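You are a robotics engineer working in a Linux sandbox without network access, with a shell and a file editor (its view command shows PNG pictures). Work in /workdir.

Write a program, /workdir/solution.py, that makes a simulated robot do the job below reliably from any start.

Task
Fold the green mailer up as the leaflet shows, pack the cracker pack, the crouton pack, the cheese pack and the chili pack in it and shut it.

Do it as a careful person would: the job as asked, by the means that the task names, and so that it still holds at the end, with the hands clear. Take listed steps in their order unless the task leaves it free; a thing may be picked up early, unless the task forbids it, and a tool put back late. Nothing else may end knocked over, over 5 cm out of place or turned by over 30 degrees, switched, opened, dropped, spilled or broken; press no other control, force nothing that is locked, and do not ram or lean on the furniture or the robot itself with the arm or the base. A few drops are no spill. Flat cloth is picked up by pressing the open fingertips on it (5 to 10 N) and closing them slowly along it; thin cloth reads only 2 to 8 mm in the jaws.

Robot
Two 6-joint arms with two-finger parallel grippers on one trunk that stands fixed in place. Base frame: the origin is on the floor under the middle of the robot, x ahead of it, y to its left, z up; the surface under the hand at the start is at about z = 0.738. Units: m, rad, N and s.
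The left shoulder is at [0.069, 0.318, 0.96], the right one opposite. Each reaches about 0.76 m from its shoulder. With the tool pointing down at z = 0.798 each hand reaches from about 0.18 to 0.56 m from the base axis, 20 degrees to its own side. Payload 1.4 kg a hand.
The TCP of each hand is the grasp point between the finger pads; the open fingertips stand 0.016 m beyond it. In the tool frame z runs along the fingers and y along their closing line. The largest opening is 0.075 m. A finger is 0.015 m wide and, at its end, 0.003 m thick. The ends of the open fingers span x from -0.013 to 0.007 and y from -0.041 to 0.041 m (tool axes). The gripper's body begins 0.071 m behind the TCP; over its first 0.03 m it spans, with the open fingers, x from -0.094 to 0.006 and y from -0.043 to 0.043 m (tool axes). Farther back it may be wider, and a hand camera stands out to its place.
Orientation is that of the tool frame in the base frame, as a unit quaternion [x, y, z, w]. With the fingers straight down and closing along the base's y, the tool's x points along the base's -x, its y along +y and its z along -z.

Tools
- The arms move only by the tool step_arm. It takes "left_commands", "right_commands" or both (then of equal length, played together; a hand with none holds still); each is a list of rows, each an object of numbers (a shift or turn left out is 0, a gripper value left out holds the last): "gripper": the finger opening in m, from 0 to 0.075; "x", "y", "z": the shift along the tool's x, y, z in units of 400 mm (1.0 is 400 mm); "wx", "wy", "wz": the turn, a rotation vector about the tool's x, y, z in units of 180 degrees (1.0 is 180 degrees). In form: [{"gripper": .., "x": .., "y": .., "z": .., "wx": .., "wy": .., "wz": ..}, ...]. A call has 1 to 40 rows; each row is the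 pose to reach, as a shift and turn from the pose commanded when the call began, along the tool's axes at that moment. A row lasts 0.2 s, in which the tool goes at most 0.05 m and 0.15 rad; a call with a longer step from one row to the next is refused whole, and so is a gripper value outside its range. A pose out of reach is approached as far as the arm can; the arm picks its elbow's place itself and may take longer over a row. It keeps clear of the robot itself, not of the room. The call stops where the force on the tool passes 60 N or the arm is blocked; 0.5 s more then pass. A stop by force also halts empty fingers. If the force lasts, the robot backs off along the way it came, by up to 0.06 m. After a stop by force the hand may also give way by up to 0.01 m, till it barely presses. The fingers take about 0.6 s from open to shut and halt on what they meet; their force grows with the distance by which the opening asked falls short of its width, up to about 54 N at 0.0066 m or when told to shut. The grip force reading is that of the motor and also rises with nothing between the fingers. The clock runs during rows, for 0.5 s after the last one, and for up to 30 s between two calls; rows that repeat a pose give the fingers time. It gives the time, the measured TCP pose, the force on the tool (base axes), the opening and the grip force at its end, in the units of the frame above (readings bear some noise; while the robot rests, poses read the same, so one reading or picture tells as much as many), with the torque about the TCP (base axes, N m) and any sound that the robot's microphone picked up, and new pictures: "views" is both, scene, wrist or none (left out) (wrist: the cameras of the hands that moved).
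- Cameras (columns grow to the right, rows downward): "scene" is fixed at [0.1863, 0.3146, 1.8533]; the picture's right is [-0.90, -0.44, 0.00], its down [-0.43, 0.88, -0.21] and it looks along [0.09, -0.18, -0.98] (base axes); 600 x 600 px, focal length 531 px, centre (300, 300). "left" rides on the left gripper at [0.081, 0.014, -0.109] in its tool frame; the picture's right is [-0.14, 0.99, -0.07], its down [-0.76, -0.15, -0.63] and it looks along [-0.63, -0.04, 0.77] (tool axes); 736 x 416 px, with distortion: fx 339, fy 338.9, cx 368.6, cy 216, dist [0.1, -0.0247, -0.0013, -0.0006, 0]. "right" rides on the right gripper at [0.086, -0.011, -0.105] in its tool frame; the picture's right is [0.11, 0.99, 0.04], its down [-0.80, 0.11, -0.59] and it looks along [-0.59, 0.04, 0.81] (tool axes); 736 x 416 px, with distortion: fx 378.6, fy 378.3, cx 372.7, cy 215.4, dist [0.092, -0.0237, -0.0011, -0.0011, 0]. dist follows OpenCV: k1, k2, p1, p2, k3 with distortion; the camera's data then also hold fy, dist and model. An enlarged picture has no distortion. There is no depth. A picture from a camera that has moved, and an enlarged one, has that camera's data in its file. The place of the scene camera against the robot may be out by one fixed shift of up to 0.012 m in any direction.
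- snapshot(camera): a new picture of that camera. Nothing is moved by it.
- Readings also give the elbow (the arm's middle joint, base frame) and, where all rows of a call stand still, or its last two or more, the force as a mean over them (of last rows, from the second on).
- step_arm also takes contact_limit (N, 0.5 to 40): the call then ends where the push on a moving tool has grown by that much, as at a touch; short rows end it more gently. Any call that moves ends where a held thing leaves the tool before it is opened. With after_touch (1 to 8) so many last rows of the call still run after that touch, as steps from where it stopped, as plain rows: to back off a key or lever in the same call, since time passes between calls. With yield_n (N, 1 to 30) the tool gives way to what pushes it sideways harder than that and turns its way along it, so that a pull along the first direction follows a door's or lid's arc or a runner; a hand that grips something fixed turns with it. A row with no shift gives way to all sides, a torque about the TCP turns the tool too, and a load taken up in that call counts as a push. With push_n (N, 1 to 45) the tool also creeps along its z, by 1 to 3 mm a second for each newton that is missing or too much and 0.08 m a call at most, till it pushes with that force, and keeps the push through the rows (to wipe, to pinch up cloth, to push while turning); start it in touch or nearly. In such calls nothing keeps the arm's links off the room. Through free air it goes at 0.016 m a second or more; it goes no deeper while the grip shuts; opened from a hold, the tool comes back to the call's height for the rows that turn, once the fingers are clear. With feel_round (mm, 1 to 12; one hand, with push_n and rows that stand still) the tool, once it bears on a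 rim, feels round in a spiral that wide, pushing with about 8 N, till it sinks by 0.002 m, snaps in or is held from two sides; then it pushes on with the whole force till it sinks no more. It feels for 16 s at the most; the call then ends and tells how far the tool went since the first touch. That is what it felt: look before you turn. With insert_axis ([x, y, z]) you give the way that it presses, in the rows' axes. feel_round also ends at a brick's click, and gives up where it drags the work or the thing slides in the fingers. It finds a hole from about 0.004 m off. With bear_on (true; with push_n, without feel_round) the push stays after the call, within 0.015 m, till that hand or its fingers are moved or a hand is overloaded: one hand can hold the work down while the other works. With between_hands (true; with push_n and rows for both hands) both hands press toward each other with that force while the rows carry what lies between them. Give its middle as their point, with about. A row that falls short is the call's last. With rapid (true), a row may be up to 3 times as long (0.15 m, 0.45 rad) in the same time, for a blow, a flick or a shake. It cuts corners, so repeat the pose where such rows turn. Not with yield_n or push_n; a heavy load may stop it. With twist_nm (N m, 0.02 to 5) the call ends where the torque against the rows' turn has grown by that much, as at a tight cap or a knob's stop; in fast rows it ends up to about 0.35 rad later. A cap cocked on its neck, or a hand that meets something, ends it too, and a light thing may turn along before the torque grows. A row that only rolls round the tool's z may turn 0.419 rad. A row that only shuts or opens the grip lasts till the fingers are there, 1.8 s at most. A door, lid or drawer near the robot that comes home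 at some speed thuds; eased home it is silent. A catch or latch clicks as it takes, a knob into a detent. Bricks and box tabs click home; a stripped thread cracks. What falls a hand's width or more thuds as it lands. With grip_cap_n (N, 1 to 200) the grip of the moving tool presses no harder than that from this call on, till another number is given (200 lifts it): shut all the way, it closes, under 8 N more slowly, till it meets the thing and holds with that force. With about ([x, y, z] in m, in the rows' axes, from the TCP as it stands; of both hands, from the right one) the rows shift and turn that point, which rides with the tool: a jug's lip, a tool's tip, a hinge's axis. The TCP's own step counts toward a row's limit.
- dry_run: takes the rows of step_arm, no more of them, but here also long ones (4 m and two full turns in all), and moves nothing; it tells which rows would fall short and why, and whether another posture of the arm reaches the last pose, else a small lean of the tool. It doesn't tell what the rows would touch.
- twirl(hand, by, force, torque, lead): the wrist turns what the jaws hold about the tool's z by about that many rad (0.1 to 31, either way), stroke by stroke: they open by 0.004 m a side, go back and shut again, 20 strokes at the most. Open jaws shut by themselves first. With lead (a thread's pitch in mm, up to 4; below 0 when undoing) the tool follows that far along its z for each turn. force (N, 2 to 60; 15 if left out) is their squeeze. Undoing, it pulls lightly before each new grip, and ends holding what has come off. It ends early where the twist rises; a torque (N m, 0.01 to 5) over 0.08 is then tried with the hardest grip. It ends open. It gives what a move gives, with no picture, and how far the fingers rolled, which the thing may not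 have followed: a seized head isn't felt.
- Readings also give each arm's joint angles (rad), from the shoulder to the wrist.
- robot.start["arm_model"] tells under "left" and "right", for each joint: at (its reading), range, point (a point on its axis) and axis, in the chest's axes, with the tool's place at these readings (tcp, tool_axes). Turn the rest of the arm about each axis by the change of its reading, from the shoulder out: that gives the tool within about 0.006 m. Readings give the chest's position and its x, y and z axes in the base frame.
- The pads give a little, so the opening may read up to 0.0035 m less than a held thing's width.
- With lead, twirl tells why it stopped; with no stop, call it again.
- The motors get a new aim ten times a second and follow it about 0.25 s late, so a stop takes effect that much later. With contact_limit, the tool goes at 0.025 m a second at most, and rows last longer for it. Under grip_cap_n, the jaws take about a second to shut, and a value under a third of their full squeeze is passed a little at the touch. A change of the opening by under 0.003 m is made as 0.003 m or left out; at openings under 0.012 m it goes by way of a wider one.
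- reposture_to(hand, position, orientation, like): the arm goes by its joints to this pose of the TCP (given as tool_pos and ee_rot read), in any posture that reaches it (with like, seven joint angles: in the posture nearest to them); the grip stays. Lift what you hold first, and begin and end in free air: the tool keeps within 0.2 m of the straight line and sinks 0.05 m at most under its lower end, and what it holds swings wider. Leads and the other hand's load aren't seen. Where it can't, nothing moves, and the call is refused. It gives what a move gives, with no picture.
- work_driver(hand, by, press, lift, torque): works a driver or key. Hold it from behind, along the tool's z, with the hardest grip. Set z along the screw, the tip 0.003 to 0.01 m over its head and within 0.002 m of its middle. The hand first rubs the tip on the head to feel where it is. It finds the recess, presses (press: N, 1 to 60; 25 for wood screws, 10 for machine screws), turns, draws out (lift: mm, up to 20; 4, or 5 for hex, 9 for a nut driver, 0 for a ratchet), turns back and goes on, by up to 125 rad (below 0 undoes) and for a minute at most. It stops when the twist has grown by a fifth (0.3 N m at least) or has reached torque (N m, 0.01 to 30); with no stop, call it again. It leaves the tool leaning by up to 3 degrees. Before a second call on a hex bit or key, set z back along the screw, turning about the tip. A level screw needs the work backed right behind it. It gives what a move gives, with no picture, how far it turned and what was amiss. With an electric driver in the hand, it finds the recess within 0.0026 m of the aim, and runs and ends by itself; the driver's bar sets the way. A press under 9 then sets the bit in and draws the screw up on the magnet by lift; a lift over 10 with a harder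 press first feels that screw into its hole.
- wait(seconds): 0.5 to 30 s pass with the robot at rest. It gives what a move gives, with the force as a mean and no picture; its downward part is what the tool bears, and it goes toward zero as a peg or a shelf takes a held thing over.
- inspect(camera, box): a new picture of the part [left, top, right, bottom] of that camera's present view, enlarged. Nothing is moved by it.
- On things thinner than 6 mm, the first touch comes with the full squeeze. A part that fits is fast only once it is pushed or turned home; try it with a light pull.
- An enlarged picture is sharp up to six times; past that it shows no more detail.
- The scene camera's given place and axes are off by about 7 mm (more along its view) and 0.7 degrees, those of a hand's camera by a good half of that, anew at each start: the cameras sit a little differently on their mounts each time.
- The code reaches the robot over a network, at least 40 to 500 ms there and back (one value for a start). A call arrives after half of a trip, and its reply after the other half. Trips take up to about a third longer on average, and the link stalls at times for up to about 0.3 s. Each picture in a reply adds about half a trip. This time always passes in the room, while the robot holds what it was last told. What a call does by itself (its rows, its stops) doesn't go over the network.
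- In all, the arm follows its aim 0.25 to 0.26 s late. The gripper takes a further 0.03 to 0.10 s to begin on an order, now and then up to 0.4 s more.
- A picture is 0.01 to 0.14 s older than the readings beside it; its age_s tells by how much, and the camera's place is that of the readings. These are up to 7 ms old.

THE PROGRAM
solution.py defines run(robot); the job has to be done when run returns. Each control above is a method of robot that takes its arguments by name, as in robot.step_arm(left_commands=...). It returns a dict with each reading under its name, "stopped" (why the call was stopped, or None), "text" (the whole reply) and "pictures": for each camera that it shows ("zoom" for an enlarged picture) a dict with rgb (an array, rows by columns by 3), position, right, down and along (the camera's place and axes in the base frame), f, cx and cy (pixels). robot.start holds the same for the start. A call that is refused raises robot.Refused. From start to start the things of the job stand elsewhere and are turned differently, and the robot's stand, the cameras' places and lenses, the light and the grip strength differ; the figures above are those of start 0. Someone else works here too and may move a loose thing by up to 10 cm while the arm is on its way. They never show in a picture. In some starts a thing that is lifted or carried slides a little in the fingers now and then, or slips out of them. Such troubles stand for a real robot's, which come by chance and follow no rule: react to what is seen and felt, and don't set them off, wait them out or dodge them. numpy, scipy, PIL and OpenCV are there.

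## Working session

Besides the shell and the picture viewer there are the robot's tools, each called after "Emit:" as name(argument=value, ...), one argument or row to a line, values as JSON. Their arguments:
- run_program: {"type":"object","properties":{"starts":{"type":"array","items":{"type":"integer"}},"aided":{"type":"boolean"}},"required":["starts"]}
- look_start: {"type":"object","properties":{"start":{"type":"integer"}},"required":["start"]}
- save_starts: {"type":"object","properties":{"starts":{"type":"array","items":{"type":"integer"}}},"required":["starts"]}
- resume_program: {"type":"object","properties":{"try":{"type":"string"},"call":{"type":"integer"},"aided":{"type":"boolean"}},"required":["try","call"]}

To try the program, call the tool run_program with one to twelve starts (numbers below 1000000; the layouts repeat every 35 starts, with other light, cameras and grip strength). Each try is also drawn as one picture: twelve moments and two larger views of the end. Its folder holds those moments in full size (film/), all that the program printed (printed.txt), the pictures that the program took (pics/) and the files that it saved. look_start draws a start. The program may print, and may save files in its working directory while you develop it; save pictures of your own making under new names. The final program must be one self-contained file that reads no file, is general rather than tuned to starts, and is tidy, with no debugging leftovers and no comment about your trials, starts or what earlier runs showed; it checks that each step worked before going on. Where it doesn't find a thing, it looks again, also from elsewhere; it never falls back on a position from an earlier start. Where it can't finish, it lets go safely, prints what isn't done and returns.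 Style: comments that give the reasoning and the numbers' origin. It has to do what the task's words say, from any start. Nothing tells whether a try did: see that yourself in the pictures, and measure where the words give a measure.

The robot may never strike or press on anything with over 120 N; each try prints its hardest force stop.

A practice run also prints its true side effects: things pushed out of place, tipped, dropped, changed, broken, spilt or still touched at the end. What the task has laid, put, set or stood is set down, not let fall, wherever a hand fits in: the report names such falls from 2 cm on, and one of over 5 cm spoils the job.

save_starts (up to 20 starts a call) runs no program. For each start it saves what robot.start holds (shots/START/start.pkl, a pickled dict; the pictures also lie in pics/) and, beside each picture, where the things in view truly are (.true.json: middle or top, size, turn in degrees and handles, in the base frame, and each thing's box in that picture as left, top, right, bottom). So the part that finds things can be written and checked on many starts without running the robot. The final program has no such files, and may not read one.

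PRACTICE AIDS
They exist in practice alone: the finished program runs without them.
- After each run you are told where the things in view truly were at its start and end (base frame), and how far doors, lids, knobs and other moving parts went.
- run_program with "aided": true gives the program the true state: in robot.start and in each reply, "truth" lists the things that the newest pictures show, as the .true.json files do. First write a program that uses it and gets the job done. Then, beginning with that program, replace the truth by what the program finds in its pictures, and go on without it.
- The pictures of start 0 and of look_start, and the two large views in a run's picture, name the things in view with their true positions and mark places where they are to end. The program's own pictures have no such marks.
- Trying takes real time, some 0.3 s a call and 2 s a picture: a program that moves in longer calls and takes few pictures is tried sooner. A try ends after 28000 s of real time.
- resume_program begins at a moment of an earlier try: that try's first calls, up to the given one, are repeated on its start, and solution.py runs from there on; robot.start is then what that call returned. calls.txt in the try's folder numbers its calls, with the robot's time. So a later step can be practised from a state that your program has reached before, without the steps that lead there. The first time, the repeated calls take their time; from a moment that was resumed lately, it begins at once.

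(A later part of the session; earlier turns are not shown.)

```bash
cd /workdir && cat src/b_vision.py
```

```text
# ---------------------------------------------------------------- seeing the mailer

class View:
    """A picture without distortion, with its camera and its pixels sorted by colour."""

    def __init__(self, picture, arm=None):
        self.lens = np.array([[picture["f"], 0, picture["cx"] - 0.5],
                              [0, picture.get("fy", picture["f"]), picture["cy"] - 0.5],
                              [0, 0, 1]])
        self.rgb = np.ascontiguousarray(picture["rgb"], np.uint8)
        if picture.get("dist") is not None:
            self.rgb = cv2.undistort(self.rgb, self.lens, np.array(picture["dist"], float))
        self.arm = arm
        self.given = (arm and arm.read, 1000 * np.array(picture["position"]),
                      np.array([picture["right"], picture["down"], picture["along"]]).T)
        self.place_camera()
        self.free = np.float32(self.rgb.any(-1))        # what the hand itself doesn't hide
        for part in hand_shape(arm.width, 4)[:3] if arm else ():
            tip, axes = arm.place()
            cv2.fillPoly(self.free, [cv2.convexHull(np.int32(self.pixels(tip + part @ axes.T)))], 0)
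        self.sort_pixels()

    def sort_pixels(self):
        """Sets the masks of the board, the table, the packs, and of what tells of the board."""
        # Of their summed channels, the board has about 0.12 more green than red, and the table
        # and the board's cut edges at least 0.14 more red than blue.
        red, green, blue = cv2.split(cv2.GaussianBlur(self.rgb.astype(np.float32), (0, 0), 0.7))
        total = red + green + blue + 20
        warmth = (red - blue) / total
        greenness = (green - red) / total * ((warmth < 0.17) & (green > blue))
        board = np.median(np.append(greenness[greenness > 0.065], 0.12))
        self.mask = np.float32(np.clip((greenness / board - 0.25) / 0.3, 0, 1))
        known = np.uint8((self.mask > 0.5) | (warmth > 0.07))
        known = cv2.erode(cv2.dilate(known, np.ones((5, 5))), np.ones((7, 7))) * self.free
        # In log colour ratios, the wood, grey things and their blends lie within 0.05 of one
        # line, and the packs' yellow, orange, red and blue 0.15 to 1 away from it.
        logs = np.log(cv2.GaussianBlur(self.rgb.astype(np.float32), (0, 0), 1) + 10)
        ratios = logs[..., :2] - logs[..., 1:]
        wood = np.median(np.vstack([ratios[(known > 0) & (self.mask < 0.1)], [0.25, 0.25]]), 0)
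        share = np.clip(ratios @ wood / (wood @ wood), 0, 1.15)
        vivid = np.linalg.norm(ratios - share[..., None] * wood, axis=-1) > 0.125
        self.wood = np.float32(share > 0.6) * self.free
        self.vivid = np.float32(vivid & (self.mask < 0.3)) * self.free
        # What is neither board nor table (the robot, a pack) may hide either, and tells nothing.
        packs = cv2.dilate(cv2.erode(self.vivid, np.ones((7, 7))), np.ones((13, 13)))
        self.known = known * (1 - packs)

    def place_camera(self):
        self.position, self.axes = self.arm.camera(*self.given) if self.arm else self.given[1:]

    def pixels(self, points):
        local = (points - self.position) @ self.axes
        depth = np.maximum(local[..., 2:], 10)
        return local[..., :2] / depth * np.diag(self.lens)[:2] + self.lens[:2, 2]

    def spot(self, pixel, height):
        """The point at this height that a pixel shows."""
        ray = self.axes @ np.linalg.solve(self.lens, (*pixel, 1))
        return self.position + ray * (height - self.position[2]) / min(ray[2], -1e-3)

    def sample(self, image, points):
        """The image's values at a grid of points; 0 outside the picture."""
        return cv2.remap(image, self.pixels(points).astype(np.float32), None, cv2.INTER_LINEAR)


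def blank_panels():
    """The die-cut as measured in pictures of the flat blank: for each panel its parent, the
    way it extends from its crease, the crease's distance that way, and its outline. X runs
    along the mailer to its right and Y toward the lid, from the middle of its floor."""
    def both(*half):
        return list(half) + [(-x, y) for x, y in reversed(half)]

    panels = {
        "floor": (None, None, None, both((103.2, -64), (103.2, 64))),
        "front wall": ("floor", (0, -1), 64, both(
            (100, -64), (100, -126.4), (11, -126.4), (9.5, -121), (4, -116))),
        "back wall": ("floor", (0, 1), 64, both((100, 64), (100, 127.1))),
        "lid": ("back wall", (0, 1), 127.1, both((92.2, 127.1), (92.2, 251.7))),
        "tuck flap": ("lid", (0, 1), 251.7, both(
            (87.7, 251.7), (87.7, 290), (82, 302.5), (69, 309.6))),
    }
    ear = [(100, 66.3), (155, 66.3), (159.5, 71.7), (159.5, 109), (134, 123), (100, 125.3)]
    for side, word in SIDE_NAME.items():
        for name, parent, crease, outline in (
                ("front ear", "front wall", 100, [(x, -y) for x, y in ear]),
                ("back ear", "back wall", 100, ear),
                ("outer wall", "floor", 103.2,
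                 [(103.2, -65.3), (166.3, -65.3), (166.3, 65.3), (103.2, 65.3)]),
                ("wall top", word + " outer wall", 166.3,
                 [(166.3, -63), (173.1, -61), (173.1, 61), (166.3, 63)]),
                ("inner wall", word + " wall top", 173.1,
                 [(173.1, -61), (233.8, -58), (233.8, 58), (173.1, 61)]),
                ("lid wing", "lid", 92.2,
                 [(92.2, 130), (102, 131.8), (109.3, 135.5), (120, 144), (130, 156), (146, 182),
                  (146, 226.5), (92.2, 246)])):
            panels[word + " " + name] = (parent, (side, 0), crease,
                                         [(side * x, y) for x, y in outline])
    return panels


BOARD = 3.0
PANELS = blank_panels()
OUTLINES = [np.array([(x, y, 0) for x, y in panel[3]], float) for panel in PANELS.values()]
CORNERS = np.concatenate(OUTLINES)
PANEL_NUMBERS = np.arange(len(PANELS))[:, None]
PANEL_MAP = np.full((701, 701), -1, np.int32)    # the panel at each mm of the flat blank
for _index, _outline in enumerate(OUTLINES):
    cv2.fillPoly(PANEL_MAP, [np.int32(16 * (_outline[:, :2] + 350))], _index, shift=4)


def panel_at(points):
    cells = np.clip(points[..., :2] + 350.5, 0, 700).astype(int)
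    return PANEL_MAP[cells[..., 1], cells[..., 0]]


def cut_edges():
    """The cut edges in short pieces, and the slots: their panels, corners and outward directions."""
    names, pieces = list(PANELS), []
    for index, outline in enumerate(OUTLINES):
        sense = np.sign(cv2.contourArea(np.float32(outline[:, :2]), oriented=True))
        for a, b in zip(outline, np.roll(outline, -1, 0)):
            length = np.linalg.norm(b - a)
            out = sense * np.cross(b - a, UP) / length
            marks = np.linspace(a, b, int(length / 10) + 2)
            for c, d in zip(marks, marks[1:]):
                other = panel_at((c + d) / 2 + 2 * out)
                if other < 0 or not (PANELS[names[other]][0] == names[index]
                                     or PANELS[names[index]][0] == names[other]):
                    half = UP * BOARD / 2
                    pieces.append((index, [c - half, d - half, d + half, c + half], out))
    slot = np.array([(94.9, 21, 1.5), (98.5, 21, 1.5), (98.5, 46.3, 1.5), (94.9, 46.3, 1.5)])
    pieces += [(0, slot * (x, y, 1), UP) for x in (-1, 1) for y in (-1, 1)]
    return [np.array(column) for column in zip(*pieces)]


EDGE_PANEL, EDGE_CORNERS, EDGE_OUT = cut_edges()
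STANCE = ("x", "y", "yaw")
POSE = ("x", "y", "z", "roll", "pitch", "yaw")


class Thing(dict):
    """The values that describe a thing (z is the table's height), found by drawing it as a
    view would show it and comparing that with the view's mask."""

    def __missing__(self, name):
        return 0.0

    def but(self, changes):
        return type(self)({**self, **changes})

    @property
    def axes(self):
        return rx(self["roll"]) @ ry(self["pitch"]) @ rz(self["yaw"])

    def at(self, *point):
        """A point of the thing's frame (Z from the table) in the base frame."""
        return np.array([self["x"], self["y"], self["z"]]) + self.axes @ point

    def local(self, point):
        return (point - self.at(0, 0, 0)) @ self.axes

    def aim(self, point, axes, force=(0, 0, 0), **more):
        """An aim given in the thing's frame."""
        return Aim(self.at(*point), self.axes @ axes, self.axes @ force, **more)

    def misfit(self, views, blur):
        """The difference between drawing and pictures, smoothed over blur pixels."""
        parts = []
        for view in views:
            gap = (self.draw(view) - view.mask) * view.known
            gap = cv2.resize(gap, None, fx=1 / blur, fy=1 / blur, interpolation=cv2.INTER_AREA)
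            parts.append(blur * cv2.GaussianBlur(gap, (0, 0), 1).ravel())
        return np.concatenate(parts)

    def mismatch(self, views, blur=2):
        """About the number of pixels that the drawing gets wrong."""
        return float(np.sum(self.misfit(views, blur) ** 2))

    def scanned(self, views, choices, blur=3):
        """This thing with that one of the choices of changes that the views bear out best."""
        return min(map(self.but, choices), key=lambda thing: thing.mismatch(views, blur))

    def fitted(self, views, names, blurs=(8, 4, 2)):
        """This thing with the named values fitted to the views, from coarse to fine."""
        # Each unit moves the outline by about a millimetre.
        units = np.array([0.3 if name in POSE[3:] else 1.0 for name in names])
        best = self

        def moved(by):
            return best.but({name: best[name] + d for name, d in zip(names, by * units)})

        for blur in blurs:
            gap = best.misfit(views, blur)
            for _ in range(8):
                slopes = np.array([moved(d).misfit(views, blur) - moved(-d).misfit(views, blur)
                                   for d in np.eye(len(names)) * blur / 4]) / (blur / 2)
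                # The damping leaves alone what the views don't show.
                step = -np.linalg.solve(slopes @ slopes.T + np.eye(len(names)) / blur, slopes @ gap)
                trials = [(thing.misfit(views, blur), thing)
                          for thing in (moved(step * gain) for gain in (0.5, 1, 2))]
                trial_gap, trial = min(trials, key=lambda pair: pair[0] @ pair[0])
                if trial_gap @ trial_gap >= gap @ gap:
                    break
                gap, best = trial_gap, trial
                if np.abs(step).max() < blur / 10:
                    break
        return best


class Mailer(Thing):
    """The mailer's pose and, under each panel's name, how far its crease is folded."""

    def frames(self):
        """The turns and the shifts that take the flat blank's points to each panel."""
        frames = {"floor": (self.axes, self.at(0, 0, BOARD / 2))}
        for name, (parent, way, crease, _) in list(PANELS.items())[1:]:
            axes, shift = frames[parent]
            pivot = crease * np.array([*way, 0])
            folded = axes @ turn(np.radians(self[name]) * np.array([way[1], -way[0], 0]))
            frames[name] = (folded, shift + (axes - folded) @ pivot)
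        return [np.array(column) for column in zip(*frames.values())]

    def crossed(self, starts, ends):
        """For each panel and each of these lines, whether the line passes through the panel."""
        axes, shifts = self.frames()
        starts, ends = ((points - shifts[:, None]) @ axes for points in (starts, ends))
        share = starts[..., 2] / (starts[..., 2] - ends[..., 2] + 1e-9)
        hits = panel_at(starts + share[..., None] * (ends - starts))
        return (hits == PANEL_NUMBERS) & (share > 0) & (share < 1)

    def draw(self, view):
        """1 where the view would show the green faces, else 0."""
        axes, shifts = self.frames()
        image = np.zeros(view.mask.shape, np.uint8)
        for outline, frame, shift in zip(OUTLINES, axes, shifts):
            for face in (-BOARD / 2, BOARD / 2):
                corners = view.pixels((outline + face * UP) @ frame.T + shift)
                cv2.fillPoly(image, [np.int32(16 * corners)], 1, shift=4)
        # Cut edges are tan. One shows if it faces the camera and no other panel lies between.
        quads = EDGE_CORNERS @ axes[EDGE_PANEL].transpose(0, 2, 1) + shifts[EDGE_PANEL, None]
        eyes = np.einsum("pi,pij->pj", view.position - shifts, axes)
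        facing = np.sum((eyes[EDGE_PANEL] - EDGE_CORNERS.mean(1)) * EDGE_OUT, 1) > 0
        quads, others = quads[facing], EDGE_PANEL[facing] != PANEL_NUMBERS
        hidden = (self.crossed(quads.mean(1), view.position) & others).any(0)
        if not hidden.all():
            cv2.fillPoly(image, np.int32(16 * view.pixels(quads[~hidden])), 0, shift=4)
        return image

    def doubt(self, views):
        """The share of its drawing that the views don't show as board; all, if they hide it."""
        drawn = [self.draw(view) * view.known for view in views]
        green = sum(np.sum(part * view.mask) for part, view in zip(drawn, views))
        return 1 - green / max(sum(map(np.sum, drawn)), 4000)

    def in_way_of(self, aim):
        """Whether the hand would come within 3 mm of a raised panel at this aim."""
        for part in hand_shape(aim.grip, 3):
            corners = aim.tip + part @ aim.axes.T
            corners[:, 2] = np.maximum(corners[:, 2], self["z"] + 2 * BOARD)
            if self.crossed(*corners[np.triu_indices(len(part), 1), :]).any():
                return True
        return False

    def shadow(self, grid):
        """1 in the cells of a map of the table that the mailer covers, else 0."""
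        image = np.zeros(grid.shape[:2], np.uint8)
        for outline, axes, shift in zip(OUTLINES, *self.frames()):
            cells = (outline @ axes.T + shift - grid[0, 0])[:, :2] / CELL
            cv2.fillPoly(image, [np.int32(16 * cells)], 1, shift=4)
        return image


CELL = 5.0                             # of the maps of the table seen from above


def table_grid(height):
    x, y = np.meshgrid(np.arange(-150, 1100, CELL), np.arange(-750, 950, CELL))
    return np.dstack([x, y, np.full_like(x, height)])


def find_blank(view, height):
    """Searches the whole table for the flat blank; None if the view shows too little of it."""
    grid = table_grid(height)
    votes = view.sample((2 * view.mask - 1) * view.known, grid)
    reach = int(350 / CELL)
    x, y = np.meshgrid(*[CELL * np.arange(-reach, reach + 1)] * 2)
    found = []
    for yaw in range(-270, 90, 4):
        shape = np.float32(panel_at(np.dstack([x, y, 0 * x]) @ rz(yaw)) >= 0)
        pattern = 2 * shape - cv2.dilate(shape, np.ones((7, 7)))
        _, score, _, (column, row) = cv2.minMaxLoc(cv2.matchTemplate(votes, pattern, cv2.TM_CCORR))
        found.append((score / np.abs(pattern).sum(), yaw, *grid[row + reach, column + reach]))
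    score, yaw, x, y, z = max(found)
    return Mailer(x=x, y=y, z=z, yaw=yaw) if score > 0.35 else None


def sight_blank(view, guess):
    """The flat blank's place and axes in the camera's frame; None if it doesn't fit well."""
    for start in (guess, None):
        start = start or find_blank(view, guess["z"])
        if start:
            seen = start.fitted([view], STANCE, (16,)).fitted([view], POSE)
            if np.sum(seen.draw(view) * view.known) > 15000 and seen.doubt([view]) < 0.04:
                return (seen.at(0, 0, 0) - view.position) @ view.axes, view.axes.T @ seen.axes
    return None


def calibrate(arms, batches):
    """Sets the arms' errors so that all sightings of a batch agree on one blank, lying level.

    A batch is a list of (view, place, axes) as sight_blank gives them. Returns the last blank."""
    def seen(view, place, axes):
        view.place_camera()
        return view.position + view.axes @ place, view.axes @ axes

    def gaps(values):
        for arm, error in zip(arms, np.split(values[:count], 2)):
            arm.error = error * ERROR_SIZE
        rows = [values[:count]]
        for batch, (x, y, yaw) in zip(batches, values[count + 1:].reshape(-1, 3)):
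            for place, axes in (seen(*sighting) for sighting in batch):
                # One sighting is good to about 1 mm and 0.2 degrees; wild ones count less.
                gap = np.r_[place - (x, y, values[count]), turn_of(axes @ rz(-yaw)) / 0.0035]
                rows.append(gap / (1 + gap @ gap / 25) ** 0.25)
        return np.concatenate(rows)

    count = 2 * len(ERROR_SIZE)
    firsts = [seen(*batch[0]) for batch in batches]
    start = np.concatenate([arm.error / ERROR_SIZE for arm in arms] + [firsts[0][0][2:]]
                           + [(*place[:2], heading(axes[:, 0])) for place, axes in firsts])
    values = start + least_squares(lambda d: gaps(start + d), 0 * start, method="lm",
                                   ftol=1e-3).x
    gaps(values)
    return Mailer(x=values[-3], y=values[-2], z=values[count], yaw=wrap(values[-1] + 90) - 90)


# ---------------------------------------------------------------- seeing the table and the packs

PACK_HEIGHT = 17.0                     # all four, within 2 mm


class Pack(Thing):
    """A pack lying flat, its length along its X."""

    def covers(self, point, margin):
        return all(np.abs(self.local(point))[:2] < np.array([self["length"], self["width"]]) / 2 + margin)

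    def draw(self, view):
        corners = np.array([self.at(x * self["length"], y * self["width"], z) for x in (-0.5, 0.5)
                            for y in (-0.5, 0.5) for z in (0, PACK_HEIGHT)])
        hull = cv2.convexHull(np.int32(16 * view.pixels(corners)))
        return cv2.fillPoly(np.zeros(view.mask.shape, np.uint8), [hull], 1, shift=4)


def outlines_of(mask):
    return cv2.findContours(np.uint8(mask), cv2.RETR_EXTERNAL, cv2.CHAIN_APPROX_NONE)[0]


def pack_around(points, height):
    """The smallest pack that covers these points of the table."""
    (x, y), (a, b), yaw = cv2.minAreaRect(np.float32(points)[:, :2].copy())
    return Pack(x=x, y=y, z=height, yaw=yaw + 90 * (b > a), length=max(a, b), width=min(a, b))


def packs_in(view, height, without=()):
    """The packs that a near view shows whole on ground of this height, less the given ones."""
    clear = view.free
    for pack in without:
        clear = clear * (1 - cv2.dilate(pack.draw(view), np.ones((11, 11))))
    vivid = cv2.morphologyEx(view.vivid * clear, cv2.MORPH_OPEN, np.ones((3, 3)))
    packs = []
    for outline in outlines_of(cv2.morphologyEx(vivid, cv2.MORPH_CLOSE, np.ones((5, 5)))):
        hull = cv2.convexHull(outline)
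        pack = pack_around([view.spot(pixel, height + PACK_HEIGHT) for pixel in hull[:, 0]], height)
        if 25 < pack["width"] and pack["length"] < 130:
            blob = copy(view)
            blob.mask, blob.known = cv2.fillPoly(0 * vivid, [hull], 1), clear
            pack = pack.fitted([blob], STANCE + ("length", "width"), (4, 2))
            if pack["width"] > pack["length"]:
                pack.update(length=pack["width"], width=pack["length"], yaw=pack["yaw"] + 90)
            if (45 < pack["length"] < 98 and 30 < pack["width"] < 60
                    and pack.mismatch([blob]) < 0.06 * blob.mask.sum()):
                packs.append(pack)
    return packs


class Table:
    """A map of the table: where it is bare, and where things of a pack's colour and size lie."""

    def __init__(self, views, blank):
        self.grid = table_grid(blank["z"])
        total, top, vivid = np.zeros((3, *self.grid.shape[:2]))
        for view in views:
            # Steep, near views count most; the scene camera, which is uncalibrated, least.
            away = view.position - self.grid
            weight = (away[..., 2] / np.sum(away ** 2, -1) * 400) ** 2 * (1 if view.arm else 0.01)
            total += weight * view.sample(view.free, self.grid)
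            top += weight * view.sample(np.maximum(view.wood, view.vivid), self.grid)
            vivid += weight * view.sample(view.vivid, self.grid + UP * PACK_HEIGHT / 2)
        covered = np.uint8(panel_at(blank.local(self.grid)) >= 0) | (vivid > 0.4 * total)
        self.top = cv2.morphologyEx(np.uint8(top > 0.6 * total) | covered, cv2.MORPH_CLOSE,
                                    np.ones((5, 5)))
        self.packs = []
        for outline in outlines_of(cv2.morphologyEx(np.uint8(vivid > 0.4 * total), cv2.MORPH_CLOSE,
                                                    np.ones((3, 3)))):
            pack = pack_around(self.grid[outline[:, 0, 1], outline[:, 0, 0]], blank["z"])
            near = np.linalg.norm(self.grid - pack.at(0, 0, 0), axis=-1)
            if (20 < pack["width"] and 35 < pack["length"] < 125 and self.top[near < 70].mean() > 0.6
                    and np.linalg.norm(blank.local(pack.at(0, 0, 0))) < 620):
                self.packs.append(pack)
                self.top[near < pack["width"] / 2] = 1
        self.find_strip(total > 0, blank)

    def find_strip(self, seen, blank):
        """The widest free strip before the robot: from the table's edge to the leaflet."""
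        middle = blank.at(0, 60, 0)
        others = self.grid[seen & (cv2.morphologyEx(1 - self.top, cv2.MORPH_OPEN,
                                                    np.ones((7, 7))) > 0)]
        strips = []
        for yaw in range(-45, 46):
            ahead, aside = ((others - middle) @ rz(yaw)).T[:2]
            ahead = np.append(ahead[np.abs(aside) < 280], (-400, 500))
            near, far = ahead[ahead < 0].max(), ahead[ahead > 0].min()
            strips.append((far - near, yaw, near, far))
        _, self.yaw, near, far = max(strips)
        self.ahead = rz(self.yaw)[:, 0]
        self.edge, self.leaflet = middle @ self.ahead + (near, far)

    def room(self, points):
        """How far points lie within the table's top."""
        return self.depth_in(self.top, points)

    def clearance(self, mailers, points):
        """How far points lie from the mailer in any of these poses."""
        return self.depth_in(1 - np.max([mailer.shadow(self.grid) for mailer in mailers], 0), points)

    def depth_in(self, area, points):
        cells = np.int32((np.array(points) - self.grid[0, 0]) / CELL + 0.5)
        return CELL * cv2.distanceTransform(area, cv2.DIST_L2, 5)[cells[..., 1], cells[..., 0]]
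```

```bash
cd /workdir && cat dev/sec.sh; cat dev/hook.py | head -150; cat dev/full.py
```

```text
#!/bin/bash
# sec.sh run_start from to : part of a log
sed -n "/CK $2 /,/CK $3 /p" runs/${1/_/_start}/log.txt | sed 's/out of reach, approached as far as the arm can//; s/the commanded pose is now the measured one//' | (if [ -n "$T" ]; then sed -E 's/ (bw|fw|[lr](be|fe|iw|ow|wt))=[-0-9?\/]*//g'; else cat; fi) | (if [ -n "$K" ]; then sed -E "s/ ($K)=[-0-9?\/]*//g"; else cat; fi) | grep -vE "${V:-^REAL}" | cut -c1-${W:-150}
# ---------------- dev hooks
import pickle, base64, zlib, builtins, time, traceback, sys
np.set_printoptions(precision=1,suppress=True,linewidth=200)
_log=open('log.txt','w')
def log(*a): builtins.print(*a,file=_log,flush=True)
DRY=False
ABBR=lambda n:''.join(w[0] for w in n.split())
class Proxy:
    def __init__(s,r,n=0):
        s.r=r;s.start=r.start;s.Refused=r.Refused;s.n=n;s.T={};s.fresh=[];s.take(r.start)
    def take(s,r):
        s.last=r if 'left_tool_pos' in r else s.last
        t=r.get('truth')
        if t:
            if isinstance(t,dict): t=t.get('things',t)
            for x in t: s.T[x['name']]=x
            s.fresh=[x['name'] for x in t]
    def __getattr__(s,name):
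        def f(**k):
            s.n+=1
            try: r=getattr(s.r,name)(**k)
            except s.Refused as e: log('   > REFUSED',s.n,name,str(e)[:150]); raise
            s.take(r)
            if name in('step_arm','reposture_to'):
                for l in r['text'].split('\n'):
                    if l.strip() and not l.startswith(('t:','left_','right_','chest','left joints','right joints','stops so')): log('   >',s.n,l[:130])
            return r
        return f
def truth(job,tag=''):
    T=PX.T;m=job.mailer
    o='%s #%d t=%.0f est(%.1f %.1f %.1f) '%(tag,PX.n,PX.last['t'],m['x'],m['y'],m['yaw'])
    if 'green mailer' in PX.fresh: t=T['green mailer'];o+='d(%.1f %.1f %.1f %.1f) tilt%g '%(t['centre'][0]*1000-m['x'],t['centre'][1]*1000-m['y'],t['foot_top_z'][0]*1000-m['z'],wrap(t['yaw']-m['yaw']),t['tilt'])
    for n in list(PANELS)[1:]:
        k='green mailer '+n;t=T[k]['now'] if k in PX.fresh else None
        if abs(m[n])>1 or abs(t or 0)>1: o+='%s=%s/%.0f '%(ABBR(n),'?' if t is None else '%.0f'%t,m[n])
    log(o)
def hand(job,side,tag=''):
    a=job.arms[side];p,R=a.place();m=job.mailer
    log('  ',tag,a.name[0],'tip',m.local(p),'off',(p-a.aim.tip)@m.axes,'F',np.array(PX.last[a.name+'_ft_force'])@m.axes,'w %.1f'%a.width)
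def zoom(job,P=(0,0,40),size=380):
    if not hasattr(job,'_cam'): job._cam=job.rig.overview()
    v=job._cam;p=job.mailer.at(*P);u=v.pixels(p);h=min(size*v.lens[0,0]/((p-v.position)@v.axes[:,2])/2,299);u=np.clip(u,h,600-h)
    PX.inspect(camera='scene',box=[int(u[0]-h),int(u[1]-h),int(u[0]+h),int(u[1]+h)])
def plain(o):
    if isinstance(o,Thing): return ('T',type(o).__name__,dict(o))
    if isinstance(o,View): return ('O','View',dict(lens=o.lens,position=o.position,axes=o.axes))
    if isinstance(o,(Aim,Arm,Table)): return ('O',type(o).__name__,{k:plain(v) for k,v in vars(o).items() if k!='grid'})
    if isinstance(o,list): return [plain(x) for x in o]
    if isinstance(o,dict): return {k:plain(v) for k,v in o.items()}
    return o
def unplain(o):
    if isinstance(o,tuple) and len(o)==3 and isinstance(o[0],str):
        c=globals()[o[1]]
        if o[0]=='T': return c(o[2])
        x=c.__new__(c);vars(x).update(unplain(o[2]));return x
    if isinstance(o,list): return [unplain(x) for x in o]
    if isinstance(o,dict): return {k:unplain(v) for k,v in o.items()}
    return o
def check(job,name):
    job.rig.wait(.5);job._t=PX.last['t']
    pickle.dump((PX.n,plain({k:v for k,v in vars(job).items() if k not in('rig','batches')})),open('ck_%s.pkl'%name,'wb'));truth(job,'CK '+name)
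def begin(robot,cls):
    global PX,CK
    n,d=0,None
    if STATE and robot.start['t']>0:
        g=Rig(robot);C=[(c,)+pickle.loads(zlib.decompress(base64.b64decode(s))) for c,s in STATE]
        CK,n,d=min(C,key=lambda c:abs(c[2].get('_t',robot.start['t'])-robot.start['t'])+sum(abs(unplain(c[2]['arms'])[s].read-g.arms[s].read).sum() for s in g.arms));log('CK',CK,'resumed',n)
    PX=Proxy(robot,n);job=cls(PX)
    if d:
        vars(job).update(unplain(d));job.rig.arms=job.arms;[vars(a).setdefault('trim',np.zeros(6)) for a in job.arms.values()];job.table.grid=table_grid(job.mailer['z'])
    return job
_move=Rig.move
def _m(self,paths,**o):
    for s,p in paths.items():
        g=[self.arms[s].margin(a) for a in p]
        if min(g)<0: log('   > LIMIT',PX.n+1,SIDE_NAME[s],np.argmin(g),np.degrees(self.arms[s].command(p[int(np.argmin(g))])),sys._getframe(2).f_code.co_name)
    return _move(self,paths,**o)
Rig.move=_m
def overlay(thing,views,name):
    ims=[]
    for v in views:
        d=thing.draw(v);x=v.rgb[...,::-1].copy();x[(d==1)&(v.mask<.5)&(v.known>0)]=(0,0,255);x[(d==0)&(v.mask>.5)&(v.known>0)]=(255,0,0);ims.append(x)
    H=max(i.shape[0] for i in ims);cv2.imwrite('ov_%03d_%s.jpg'%(PX.n,name),np.hstack([np.pad(i,((0,H-i.shape[0]),(0,0),(0,0))) for i in ims]))
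def tablemap(job,goal):
    t=job.table;x=np.dstack([t.top*120]*3).astype(np.uint8)
    x[panel_at(job.mailer.local(t.grid))>=0]=(0,160,0);x[panel_at(goal.local(t.grid))>=0]+=np.uint8((100,0,0))
    a=t.grid@t.ahead;x[(abs(a-t.edge)<3)|(abs(a-t.leaflet)<3)]=(0,255,255)
    for p in job.packs: l=abs(p.local(t.grid));x[(l[...,0]<p['length']/2)&(l[...,1]<p['width']/2)]=(0,0,255)
    cv2.imwrite('map.png',x.transpose(1,0,2)[::-1,::-1])
    log('table yaw',t.yaw,'edge %.0f leaflet %.0f'%(t.edge,t.leaflet),'goal',goal['x'],goal['y'],goal['yaw'],'packs',[np.array([p[k] for k in('x','y','yaw','length','width')]).round() for p in job.packs])
def run(robot):
    job=begin(robot,Job if 'Job' in globals() else Folder);t=time.time()
    try: main(job)
    except Trouble as e: log('TROUBLE',e)
    except Exception: log(traceback.format_exc()[-700:])
    log('real',round(time.time()-t),'cpu',round(time.process_time()))
def trace(job,zooms=(),size=330,P=(0,0,30)):
    """log truth after every move; zoom after moves made by the named functions"""
    mv=Rig.move
    def m(self,paths,**o):
        f=sys._getframe(1);f=f.f_back if f.f_code.co_name in('go','braced') else f
        if f.f_code.co_name=='come_down' and f.f_lineno-f.f_code.co_firstlineno>4: f=f.f_back
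        r=mv(self,paths,**o);name=f.f_code.co_name
        if name not in('withdraw','calibrate','come_down','settle','lift_off'):
            s=list(paths)[0];a=job.arms[s];p=a.place()[0];M=job.mailer;T=PX.T
            o='  #%d %s:%d %s tip%s off%s w%.0f '%(PX.n,name,f.f_lineno-f.f_code.co_firstlineno,a.name[0],M.local(p).round().astype(int),((p-a.aim.tip)@M.axes).round().astype(int),a.width)
            o+='F%s '%push(job,s)
            if 'green mailer' in PX.fresh: t=T['green mailer'];d=M.local(np.array(t['centre'])*1000);o+='d(%.0f %.0f %.0f)%s '%(d[0],d[1],wrap(t['yaw']-M['yaw']),' TILT%d'%t['tilt'] if t['tilt'] else '')
            o+=' '.join('%s=%.0f'%(ABBR(n[13:]),T[n]['now']) for n in sorted(PX.fresh) if abs(T[n].get('now',0))>1)
            log(o.replace('[ ','[').replace('[ ','[').replace('   ',' ').replace('  ',' '))
            if name in zooms: zoom(job,P,size)
        return r
    Rig.move=m
    lk=Folder.measure
    def look(self,*a,**k):
        t=time.process_time();m0=dict(self.mailer);v=lk(self,*a,**k)
        open('lk_%03d.pkz'%PX.n,'wb').write(zlib.compress(pickle.dumps(dict(prior=m0,post=dict(self.mailer),k=k,also=a[1:],T={n:PX.T[n] for n in PX.T},fresh=PX.fresh,views=[dict(lens=x.lens,position=x.position,axes=x.axes,mask=np.float16(x.mask),known=np.uint8(x.known),free=np.uint8(x.free),rgb=cv2.imencode('.jpg',x.rgb,[1,97])[1]) for x in v]))))
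        truth(self,'LOOK %.1fs'%(time.process_time()-t));overlay(self.mailer,v,'look');return v
    Folder.measure=look
def push(job,s):
    a=job.arms[s];w=1/np.array([170,500,300,40,45,40.]);return (np.linalg.lstsq(a.chain(a.read,a.aim.at)[2]*w[:,None],w*JOINT_SPRING*(a.command(a.aim)-a.trim-a.read),rcond=None)[0]@job.mailer.axes).round(1)
def peek(job,side,P,size):
    if DRY: return
    v=job.rig.view(side);p=job.mailer.at(*P);u=v.pixels(p);h=size*v.lens[0,0]/((p-v.position)@v.axes[:,2])/2;u=np.clip(u,h,np.array(v.mask.shape[::-1])-h)
    return job.rig.view(side,[int(u[0]-h),int(u[1]-h),int(u[0]+h),int(u[1]+h)])
def ang(job,*names,z=True):
    if DRY: return
    if z and any('green mailer '+n not in PX.fresh for n in names): zoom(job)
    log('   A',PX.n,*['%s=%.1f%s'%(ABBR(n),PX.T['green mailer '+n]['now'],'' if 'green mailer '+n in PX.fresh else '?') for n in names if 'green mailer '+n in PX.T])
def packs(job,tag=''):
    if DRY: return
    log('   P',PX.n,tag,*['%s%s %.0f t%.0f%s'%(n[:3],job.mailer.local(np.array(t['centre'])*1000).round().astype(int),wrap(t['yaw']-job.mailer['yaw'],180),t.get('tilt',0),'' if n in PX.fresh else '?') for n,t in sorted(PX.T.items()) if n.endswith('pack')])
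def main(job):
    if not DRY: trace(job,globals().get('ZOOMS',()))
    S=[('survey',job.survey),('laid',job.lay_out),('beL',partial(job.back_ear,LEFT)),('beR',partial(job.back_ear,RIGHT)),('fw',job.front_wall)]
    S+=[(n+'LR'[s>0],partial(f,s)) for n,f in(('fe',job.front_ear),('ls',job.lift_side)) for s in(LEFT,RIGHT)]
    S+=[('lw',job.left_wall),('tray',job.right_wall),('packed',job.pack_up),('shut',job.shut)]
    first=[n for n,_ in S].index(CK)+1 if CK else 0
    for n,f in S[first:]:
        t=time.time();f();check(job,n);log('REAL',n,round(time.time()-t))
        if n=='survey': tablemap(job,job.workplace())
        if n=='packed': packs(job)
        if n==globals().get('LAST'): break
SEQ={'lid':[46,66,90,90],'tuck flap':[30,90,90]}
```

```bash
cd /workdir && grep -nE '^#(6[5-9]|7[0-9]) |^   > 7|^CK (survey|laid)|pack' runs/070_start9/log.txt | cut -c1-200 | head -50
```

```text
9:CK survey #65 t=110 est(375.3 160.9 -98.7) d(16.7 -14.9 1.8 -2.3) tilt0 
11:table yaw 5 edge 220 leaflet 711 goal 385 0 -90 packs [array([556., 432.,   8.,  53.,  38.]), array([250., 363.,  22.,  47.,  46.]), array([ 404., -153.,  176.,   75.,   48.]), array([ 295., -179.,
16:   > 71 heard: crack
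25:   > 75 stopped in row 1 (left hand): the force on the tool passed its limit at 70 N (the readings are from after the stop); the commanded
68:CK laid #170 t=304 est(379.1 12.9 -90.9) d(11.9 -14.9 0.6 -2.1) tilt0 
```

```bash
cd /workdir && sed -n 1,45p runs/070_start9/log.txt | cut -c1-260; ls runs/070_start9 | head -20; ls runs/070_start9/pics | sed -n 20,50p | tr '\n' ' '
```

```text
 #1 survey:2 l tip[-354 -131 241] off[1 1 -1] w75 F[-0.1 -0.1 0.8] d(-146 -8 -11) 
 #40 sweep:4 l tip[-282 -237 250] off[1 0 0] w75 F[-0.1 0. -0.1] d(12 19 -2) 
 #43 sweep:4 l tip[-176 -139 250] off[1 -3 1] w75 F[-0.1 0.1 1.1] d(12 19 -2) 
 #46 sweep:4 l tip[-30 -126 249] off[0 0 -1] w75 F[-0.1 -0.1 0.4] d(12 19 -2) 
 #53 approach:11 l tip[-280 87 77] off[-1 -1 0] w75 F[0.4 -0.6 1.1] d(12 19 -2) 
 #56 approach:11 l tip[-182 -145 89] off[-1 0 -1] w75 F[0.1 0.4 1.2] d(12 19 -2) 
 #59 approach:11 r tip[313 28 78] off[0 0 1] w75 F[0.1 -0.2 0.3] d(12 19 -2) 
 #62 approach:11 r tip[399 -29 78] off[0 0 1] w75 F[-0. 0.1 -0.1] d(12 19 -2) 
CK survey #65 t=110 est(375.3 160.9 -98.7) d(16.7 -14.9 1.8 -2.3) tilt0 
REAL survey 117
table yaw 5 edge 220 leaflet 711 goal 385 0 -90 packs [array([556., 432.,   8.,  53.,  38.]), array([250., 363.,  22.,  47.,  46.]), array([ 404., -153.,  176.,   75.,   48.]), array([ 295., -179.,   82.,   60.,   42.])]
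 #66 approach:11 l tip[-222 -179 77] off[2 0 0] w75 F[-0.2 -0.1 0.9] d(12 19 -2) 
 #68 pick:26 l tip[-169 -159 30] off[0 1 1] w75 F[0. -0.3 -0.6] d(12 19 -2) 
 #69 pick:28 l tip[-170 -159 9] off[0 1 4] w75 F[0.4 -0.8 -2.9] d(12 19 -2) 
 #70 pick:32 l tip[-170 -159 9] off[-1 0 4] w46 F[0.5 -0.7 -2.7] d(12 19 -2) 
   > 71 heard: crack
 #71 pick:34 l tip[-169 -159 18] off[1 0 -2] w40 F[-0.2 -0. 0.3] d(12 19 -2) 
   > LIMIT 72 left 1 [27.  88.6 13.8 98.8  1.9 -1.2] go
 #72 carry:3 l tip[-351 23 9] off[4 11 -16] w37 F[3. -8.6 17.3] d(12 19 -2) 
   > LIMIT 73 left 0 [27.  91.3 13.8 96.1  1.9 -1.2] go
 #73 set_down:6 l tip[-351 23 8] off[4 12 -5] w37 F[3. -8.5 13.6] d(12 19 -2) 
   > LIMIT 74 left 0 [27.  91.7 13.8 95.7  1.9 -1.2] go
 #74 set_down:6 l tip[-351 23 7] off[4 12 -2] w37 F[3. -8.5 11.8] d(12 19 -2) 
   > LIMIT 75 left 0 [27.  92.1 13.8 95.3  1.9 -1.2] go
   > 75 stopped in row 1 (left hand): the force on the tool passed its limit at 70 N (the readings are from after the stop); the commanded
 #76 set_down:6 l tip[-357 38 13] off[3 -1 -3] w37 F[-0.4 0.1 0.7] d(12 19 -2) 
   > LIMIT 77 left 0 [27.  92.5 13.8 94.9  1.9 -1.2] go
 #77 set_down:6 l tip[-354 28 7] off[0 17 6] w37 F[3.7 -8.9 6.5] d(12 19 -2) 
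   > LIMIT 78 left 0 [27.  92.2 13.8 95.2  1.9 -1.2] go
 #78 set_down:9 l tip[-344 40 8] off[11 29 4] w74 F[1.5 -11.2 6.5] d(12 19 -2) 
   > LIMIT 79 left 1 [27.  89.  13.8 98.4  1.9 -1.2] go
 #79 set_down:11 l tip[-342 38 11] off[13 27 -25] w74 F[1.2 -11.9 15.7] d(12 19 -2) 
   > LIMIT 80 left 0 [ 27.1  83.2  13.8 104.3   1.9  -1.1] go
 #80 set_aside:19 l tip[-368 28 18] off[-14 17 -77] w75 F[7.4 -11.4 15.1] d(12 19 -2) 
 #82 approach:11 r tip[399 -27 77] off[1 0 0] w75 F[-0.6 0.2 -1.8] d(12 19 -2) 
 #84 pick:26 r tip[349 -28 29] off[1 -1 0] w75 F[-0.4 0.3 -1.7] d(12 19 -2) 
 #85 pick:28 r tip[348 -29 4] off[0 -1 -1] w75 F[0.2 0. 0.4] d(12 19 -2) 
 #86 pick:32 r tip[349 -30 4] off[1 -2 -1] w40 F[-0. 0.3 -0.3] d(12 19 -2) 
 #87 pick:34 r tip[350 -31 17] off[2 -3 -3] w40 F[0.2 0.1 1.2] d(12 19 -2) 
 #88 carry:3 r tip[503 122 24] off[-1 0 -1] w40 F[0. 0. 0.1] d(12 19 -2) 
 #89 set_down:6 r tip[502 122 12] off[-1 -1 -1] w40 F[0.1 0.4 -0.6] d(12 19 -2) 
 #90 set_down:6 r tip[502 122 8] off[-1 0 -1] w40 F[0.1 0.3 -0.5] d(12 19 -2) 
 #91 set_down:6 r tip[502 123 4] off[-1 1 -1] w39 F[0. 0.3 -0.7] d(12 19 -2) 
 #92 set_down:6 r tip[502 125 4] off[-1 3 3] w39 F[0.1 0.8 -2.7] d(12 19 -2) 
 #93 set_down:6 r tip[502 127 3] off[-1 5 6] w39 F[0.1 1.3 -4.9] d(12 19 -2) 
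calls.txt
ck_beL.pkl
ck_beR.pkl
ck_feL.pkl
ck_feR.pkl
ck_fw.pkl
ck_laid.pkl
ck_lsL.pkl
ck_lsR.pkl
ck_survey.pkl
film
film.png
lk_177.pkz
lk_185.pkz
lk_193.pkz
lk_205.pkz
lk_216.pkz
lk_226.pkz
lk_238.pkz
lk_248.pkz
020_left.png 023_left.json 023_left.png 025_left.json 025_left.png 030_right.json 030_right.png 032_right.json 032_right.png 034_right.json 034_right.png 037_right.json 037_right.png 039_right.json 039_right.png 042_right.json 042_right.png 044_right.json 044_right.png 047_right.json 047_right.png 051_left.json 051_left.png 052_right.json 052_right.png 054_left.json 054_left.png 055_right.json 055_right.png 057_left.json 057_left.png 
```

```bash
cd /workdir && grep -nE -B14 -A14 'heard: crack' runs/070_start7/log.txt | sed -E 's/ (bw|fw|[lr](be|fe|iw|ow|wt))=[-0-9?\/]*//g' | cut -c1-200; grep -c crack runs/070_start11/log.txt; grep 'table yaw' runs/070_start{7,11}/log.txt
```

```text
203- #451 roll_side:23 r tip[101 32 22] off[1 7 10] w9 F[-3.1 2.6 -12.6] d(-7 -9 2)
204-   > 452 heard: click, click
205- #452 roll_side:24 r tip[103 25 9] off[8 0 -3] w20 F[-1.4 -0.3 -37.3] d(-7 -9 2)
206- #453 roll_side:26 r tip[102 32 18] off[2 7 6] w9 F[-2.3 0.8 -15.6] d(-7 -9 2)
207- #454 let_go:4 l tip[-100 25 17] off[0 1 1] w25 F[0.1 -0. 0.2] d(-7 -9 2)
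208- #457 let_go:4 r tip[103 34 21] off[1 3 2] w25 F[0.1 -1.7 1.7] d(-7 -9 2) l=-1 rlw=6
209-LOOK 0.3s #462 t=965 est(400.9 4.1 -90.9) d(-11.9 7.9 0.1 0.9) tilt0 l=?/5 llw=8/0 rlw=6/0 
210-CK tray #463 t=967 est(400.9 4.1 -90.9) d(-11.9 7.9 0.1 0.9) tilt0 l=?/5 llw=8/0 rlw=6/0 
211-REAL tray 180
212- #464 approach:11 l tip[-546 -162 91] off[-1 1 1] w75 F[-0. -0.3 -0.3] d(-8 -12 1) l=-1 rlw=6
213- #466 approach:11 l tip[-494 -159 78] off[0 1 0] w75 F[-0. -0.1 -0.2] d(-8 -12 1) l=-1 rlw=6
214- #468 pick:26 l tip[-540 -184 30] off[0 1 1] w75 F[0. -0.8 -1. ] d(-8 -12 1) l=-1 rlw=6
215- #470 pick:28 l tip[-540 -186 7] off[0 -1 1] w75 F[-0.1 0.3 0.1] d(-8 -12 1) l=-1 rlw=6
216- #471 pick:32 l tip[-539 -186 5] off[0 -1 0] w44 F[-0.1 0.6 0.8] d(-8 -12 1) l=-1 rlw=6
217:   > 472 heard: crack
218- #472 pick:34 l tip[-540 -185 19] off[0 0 -1] w40 F[0. 0.1 0. ] d(-8 -12 1) l=-1 rlw=6
219-   > LIMIT 473 left 1 [ 6.1 74.9 41.7 95.9 -0.5  1.9] go
220- #473 carry:3 l tip[-330 38 12] off[-4 24 -14] w41 F[0.6 -2.3 4.9] d(-8 -12 1) llw=8 rlw=6
221-   > LIMIT 474 left 0 [ 5.9 77.8 41.8 92.9 -0.5  1.7] go
222- #474 set_down:6 l tip[-328 30 10] off[-2 16 -4] w41 F[0.3 -1.8 2. ] d(-8 -12 1) llw=8 rlw=6
223-   > LIMIT 475 left 0 [ 5.9 78.3 41.7 92.5 -0.5  1.7] go
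224- #475 set_down:6 l tip[-328 27 9] off[-2 13 0] w41 F[0.3 -1.4 1.6] d(-8 -12 1) llw=8 rlw=6
225-   > LIMIT 476 left 0 [ 5.9 78.8 41.6 92.1 -0.5  1.7] go
226- #476 set_down:6 l tip[-328 25 8] off[-2 11 3] w41 F[0.3 -1.4 0.7] d(-8 -12 1) llw=8 rlw=6
227-   > LIMIT 477 left 0 [ 5.9 79.3 41.5 91.7 -0.5  1.7] go
228- #477 set_down:6 l tip[-328 23 7] off[-2 9 6] w41 F[0.3 -1.9 -1.3] d(-8 -12 1) llw=8 rlw=6
229-   > LIMIT 478 left 0 [ 5.9 78.9 41.6 92.  -0.5  1.7] go
230- #478 set_down:9 l tip[-325 26 6] off[2 12 1] w75 F[-0.4 -1.9 -0.1] d(-8 -12 1) llw=8 rlw=6
231-   > LIMIT 479 left 1 [ 5.9 75.2 41.6 95.6 -0.5  1.7] go
0
runs/070_start7/log.txt:table yaw 8 edge 249 leaflet 718 goal 390 0 -90 packs [array([226., 547.,  13.,  70.,  46.]), array([465., 548., 119.,  61.,  43.]), array([600., -23., 117.,  73.,  47.]), array([ 431., -151.,  126.,   55.,   40.])]
runs/070_start11/log.txt:table yaw -15 edge 206 leaflet 708 goal 390 0 -90 packs [array([554., 419., 119.,  60.,  42.]), array([681., 115., 146.,  79.,  51.]), array([ 312., -270.,   26.,   64.,   46.]), array([ 438., -324.,   32.,   75.,   49.])]
```

```bash
cd /workdir && sed -n '69,72p' runs/070_start9/calls.txt | cut -c1-330; sed -n '85,88p' runs/070_start9/calls.txt | cut -c1-330; sed -n '470,473p' runs/070_start7/calls.txt | cut -c1-330; for s in 6 7 9 11 13 14 15 16 18 4; do echo -n "$s: "; grep -E 'pick:3[24]' runs/070_start$s/log.txt | sed -E 's/.*#([0-9]+) pick:(3.) (.) .* w([0-9]+) .*/\1\3:\4/' | tr '\n' ' '; echo; done
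```

```text
69 121.9 s step_arm
70 124.7 s step_arm
71 126.2 s step_arm
72 129.9 s step_arm
85 148.8 s step_arm
86 152.0 s step_arm
87 152.8 s step_arm
88 156.8 s step_arm
470 982.0 s step_arm
471 984.7 s step_arm
472 986.2 s step_arm
473 990.0 s step_arm
6: 70r:37 71r:37 88r:49 89r:49 461l:49 462l:49 487r:49 488r:49 517l:61 518l:61 544r:53 545r:53 
7: 71r:37 72r:37 100r:44 101r:44 471l:44 472l:40 487l:40 488l:40 515r:44 516r:44 542l:62 543l:62 572r:54 573r:54 
9: 70l:46 71l:40 86r:40 87r:40 104r:44 105r:44 
11: 71r:44 72r:44 90l:46 91l:46 108l:46 109l:46 525l:46 526l:46 554r:45 555r:45 583l:55 584l:51 609r:63 610r:63 
13: 84r:0 94r:44 95r:44 
14: 72r:41 73r:41 88r:44 89r:44 104l:43 105l:43 
15: 71r:45 72r:45 87r:46 88r:46 445l:45 446l:45 474r:46 475r:46 503l:34 504l:34 519l:51 520l:51 549r:63 550r:63 
16: 71r:43 72r:43 87r:43 88r:43 444l:43 445l:43 473r:43 474r:43 503l:52 504l:52 530r:61 531r:61 
18: 71r:56 72r:56 86r:38 87r:38 
4: 72l:47 73l:47 101r:44 102r:44 138r:36 139r:36 
```

```bash
cd /workdir && T=1 K='l|llw|rlw|tf' W=120 bash dev/sec.sh 070_11 tray packed | grep -vE 'approach|let_go|LOOK' | cut -c1-100 | head -90
```

```text
CK tray #520 t=954 est(400.4 -2.3 -90.4) d(-2.4 2.3 -1.4 1.4) tilt0 
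 #523 pick:26 l tip[-413 -17 31] off[1 0 1] w75 F[-0.1 0. -0.2] d(-2 -2 1)
 #524 pick:28 l tip[-412 -16 7] off[1 0 1] w75 F[-0.2 -0.1 -0.1] d(-2 -2 1)
 #525 pick:32 l tip[-412 -17 5] off[1 -1 0] w46 F[-0.1 -0.1 0.4] d(-2 -2 1)
 #526 pick:34 l tip[-412 -18 18] off[1 -2 -2] w46 F[-0.1 -0.2 1.3] d(-2 -2 1)
 #527 carry:3 l tip[-212 -1 88] off[-2 -1 0] w46 F[0.3 0.1 0.1] d(-2 -2 1)
 #529 carry:3 l tip[-42 -1 89] off[-2 -1 1] w46 F[0.3 0.6 -0.6] d(-2 -2 1)
 #532 carry:3 l tip[-42 21 43] off[-2 -1 -1] w46 F[0.3 0.3 -0.3] d(-1 -1 0)
 #534 set_down:6 l tip[-41 29 24] off[-1 0 0] w46 F[-0.4 -0.7 1.3] d(-1 -1 0)
 #535 set_down:6 l tip[-41 29 22] off[0 1 2] w46 F[-0.1 -0.2 0.3] d(-1 -1 0)
 #536 set_down:6 l tip[-40 29 18] off[1 0 2] w46 F[-0.2 0. -0.1] d(-1 -1 0)
 #537 set_down:6 l tip[-39 30 16] off[2 1 4] w46 F[0.1 0.5 -1.2] d(-1 -1 0)
 #538 set_down:6 l tip[-39 30 16] off[2 2 8] w46 F[0.8 1.6 -3.4] d(-1 -1 0)
 #539 set_down:9 l tip[-39 32 17] off[2 3 6] w58 F[0.1 0. -1.2] d(-1 1 -1)
 #540 set_down:11 l tip[-39 30 42] off[1 1 -1] w58 F[-0.7 -1. 1.6] d(-1 1 -1)
 #541 stow:23 l tip[-187 2 89] off[3 2 1] w58 F[-0.2 -0.1 -0.3] d(-1 1 -1)
 #550 pick:26 r tip[322 43 28] off[2 1 -1] w75 F[-0.2 0.1 -0.3] d(-3 -1 0)
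 #553 pick:28 r tip[320 43 10] off[0 0 5] w75 F[0. 0.7 -2.2] d(-3 -1 0)
 #554 pick:32 r tip[320 42 8] off[0 -1 3] w45 F[0. 0.4 -1.3] d(-3 -1 0)
 #555 pick:34 r tip[319 38 18] off[-1 -4 -2] w45 F[0.2 -0.4 2.2] d(-3 -1 0)
 #556 carry:3 r tip[211 0 85] off[1 0 -3] w45 F[-0. -0.3 1.2] d(-3 -1 0)
 #558 carry:3 r tip[41 -2 87] off[1 -2 -1] w45 F[0.1 0.1 0.4] d(-3 -1 0)
 #561 carry:3 r tip[43 24 43] off[2 0 -1] w45 F[-0.4 0.4 -0.4] d(-6 0 0)
 #563 set_down:6 r tip[42 29 24] off[0 -1 0] w45 F[0.3 -0.3 0.5] d(-6 0 0)
 #564 set_down:6 r tip[40 29 22] off[-2 0 2] w45 F[0. 0.3 -0.7] d(-6 0 0)
 #565 set_down:6 r tip[40 30 18] off[-1 1 2] w45 F[0.1 0.2 -0.5] d(-6 0 0)
 #566 set_down:6 r tip[40 30 18] off[-2 1 6] w45 F[-0.6 1.3 -2.7] d(-6 0 0)
 #567 set_down:9 r tip[40 30 18] off[-2 1 3] w57 F[-0.1 0.3 -1. ] d(-6 0 0)
 #568 set_down:11 r tip[41 29 44] off[-1 -1 -3] w57 F[1.1 -1.5 2.7] d(-6 0 0)
 #569 stow:23 r tip[190 3 88] off[0 3 0] w57 F[0.1 -0.3 0.1] d(-6 0 0)
 #578 pick:26 l tip[-427 153 31] off[2 0 2] w75 F[-0.1 -0.2 0.5] d(-3 0 0)
 #582 pick:28 l tip[-429 154 6] off[0 1 1] w75 F[-0.2 0.6 -1.4] d(-3 0 0)
 #583 pick:32 l tip[-431 153 5] off[-1 0 -1] w55 F[0.1 -0. 0.2] d(-3 0 0)
 #584 pick:34 l tip[-431 149 13] off[-1 -4 -7] w51 F[0.3 -0.2 1.7] d(-3 0 0)
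 #585 carry:3 l tip[-211 -25 88] off[-1 0 0] w50 F[0.2 0.4 -1.2] d(-3 0 0)
 #587 carry:3 l tip[-40 -24 90] off[0 1 2] w50 F[0.2 0.3 -1.2] d(-3 0 0)
 #590 carry:3 l tip[-37 -26 37] off[0 1 1] w50 F[-0. -0. -0.1] d(-4 -1 1)
 #592 set_down:6 l tip[-35 -23 17] off[2 -2 1] w50 F[-0.1 0.3 -0.5] d(-4 -1 1)
 #593 set_down:6 l tip[-35 -23 15] off[2 -2 3] w50 F[0.1 0.7 -1.9] d(-4 -1 1)
 #594 set_down:6 l tip[-34 -23 15] off[3 -2 7] w50 F[0.5 1.4 -4. ] d(-4 -1 1)
 #595 set_down:9 l tip[-35 -23 15] off[2 -2 4] w62 F[0.5 0.9 -2.9] d(-4 -1 1)
 #596 set_down:11 l tip[-38 -24 39] off[-1 -3 -4] w62 F[-0. -0.1 1. ] d(-4 -1 1)
 #597 stow:23 l tip[-191 -28 84] off[-1 -3 -4] w62 F[-0. -0.9 3.4] d(-4 -1 1)
 #606 pick:26 r tip[389 -40 33] off[-1 1 4] w75 F[0.5 0.4 -3.5] d(-2 -0 1)
 #608 pick:28 r tip[390 -41 4] off[0 1 -2] w75 F[-0.1 -0.2 0.8] d(-2 -0 1)
 #609 pick:32 r tip[390 -42 2] off[0 -1 -3] w63 F[-0.3 -0.3 2.3] d(-2 -0 1)
 #610 pick:34 r tip[389 -45 16] off[-1 -4 -4] w63 F[-0.3 -0.2 3.7] d(-2 -0 1)
 #611 carry:3 r tip[212 -25 87] off[2 0 -1] w63 F[-0.4 0.2 -0.3] d(-2 -0 1)
 #613 carry:3 r tip[39 -23 87] off[-1 2 -1] w63 F[-0.1 0.2 -0.8] d(-2 -0 1)
 #616 carry:3 r tip[36 -29 38] off[-1 2 2] w63 F[-0.3 0.4 -1.8] d(-3 1 -0)
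 #619 set_down:6 r tip[37 -27 16] off[0 -2 0] w63 F[0.3 -0.2 1.1] d(-3 1 -0)
 #620 set_down:6 r tip[37 -28 11] off[0 -2 -1] w63 F[0.4 -0.3 1.5] d(-3 1 -0)
 #621 set_down:6 r tip[37 -27 7] off[0 -2 -1] w63 F[0.3 -0.4 1.3] d(-3 1 -0)
 #622 set_down:6 r tip[36 -27 5] off[-1 -2 1] w63 F[0.1 0. 0.1] d(-3 1 -0)
 #623 set_down:6 r tip[36 -27 5] off[-1 -2 5] w63 F[-0.3 0.7 -2. ] d(-3 1 -0)
 #624 set_down:9 r tip[35 -26 5] off[-2 -1 2] w75 F[0.3 0. -0. ] d(-3 1 -0)
 #625 set_down:11 r tip[36 -28 30] off[-1 -3 -5] w75 F[0.9 -0.7 3.2] d(-3 1 -0)
 #626 stow:23 r tip[192 -28 84] off[2 -3 -4] w75 F[0.2 -1.1 3.8] d(-3 1 -0)
CK packed #633 t=1098 est(399.2 -2.3 -90.0) d(0.8 2.3 -1.4 0.0) tilt0 
```

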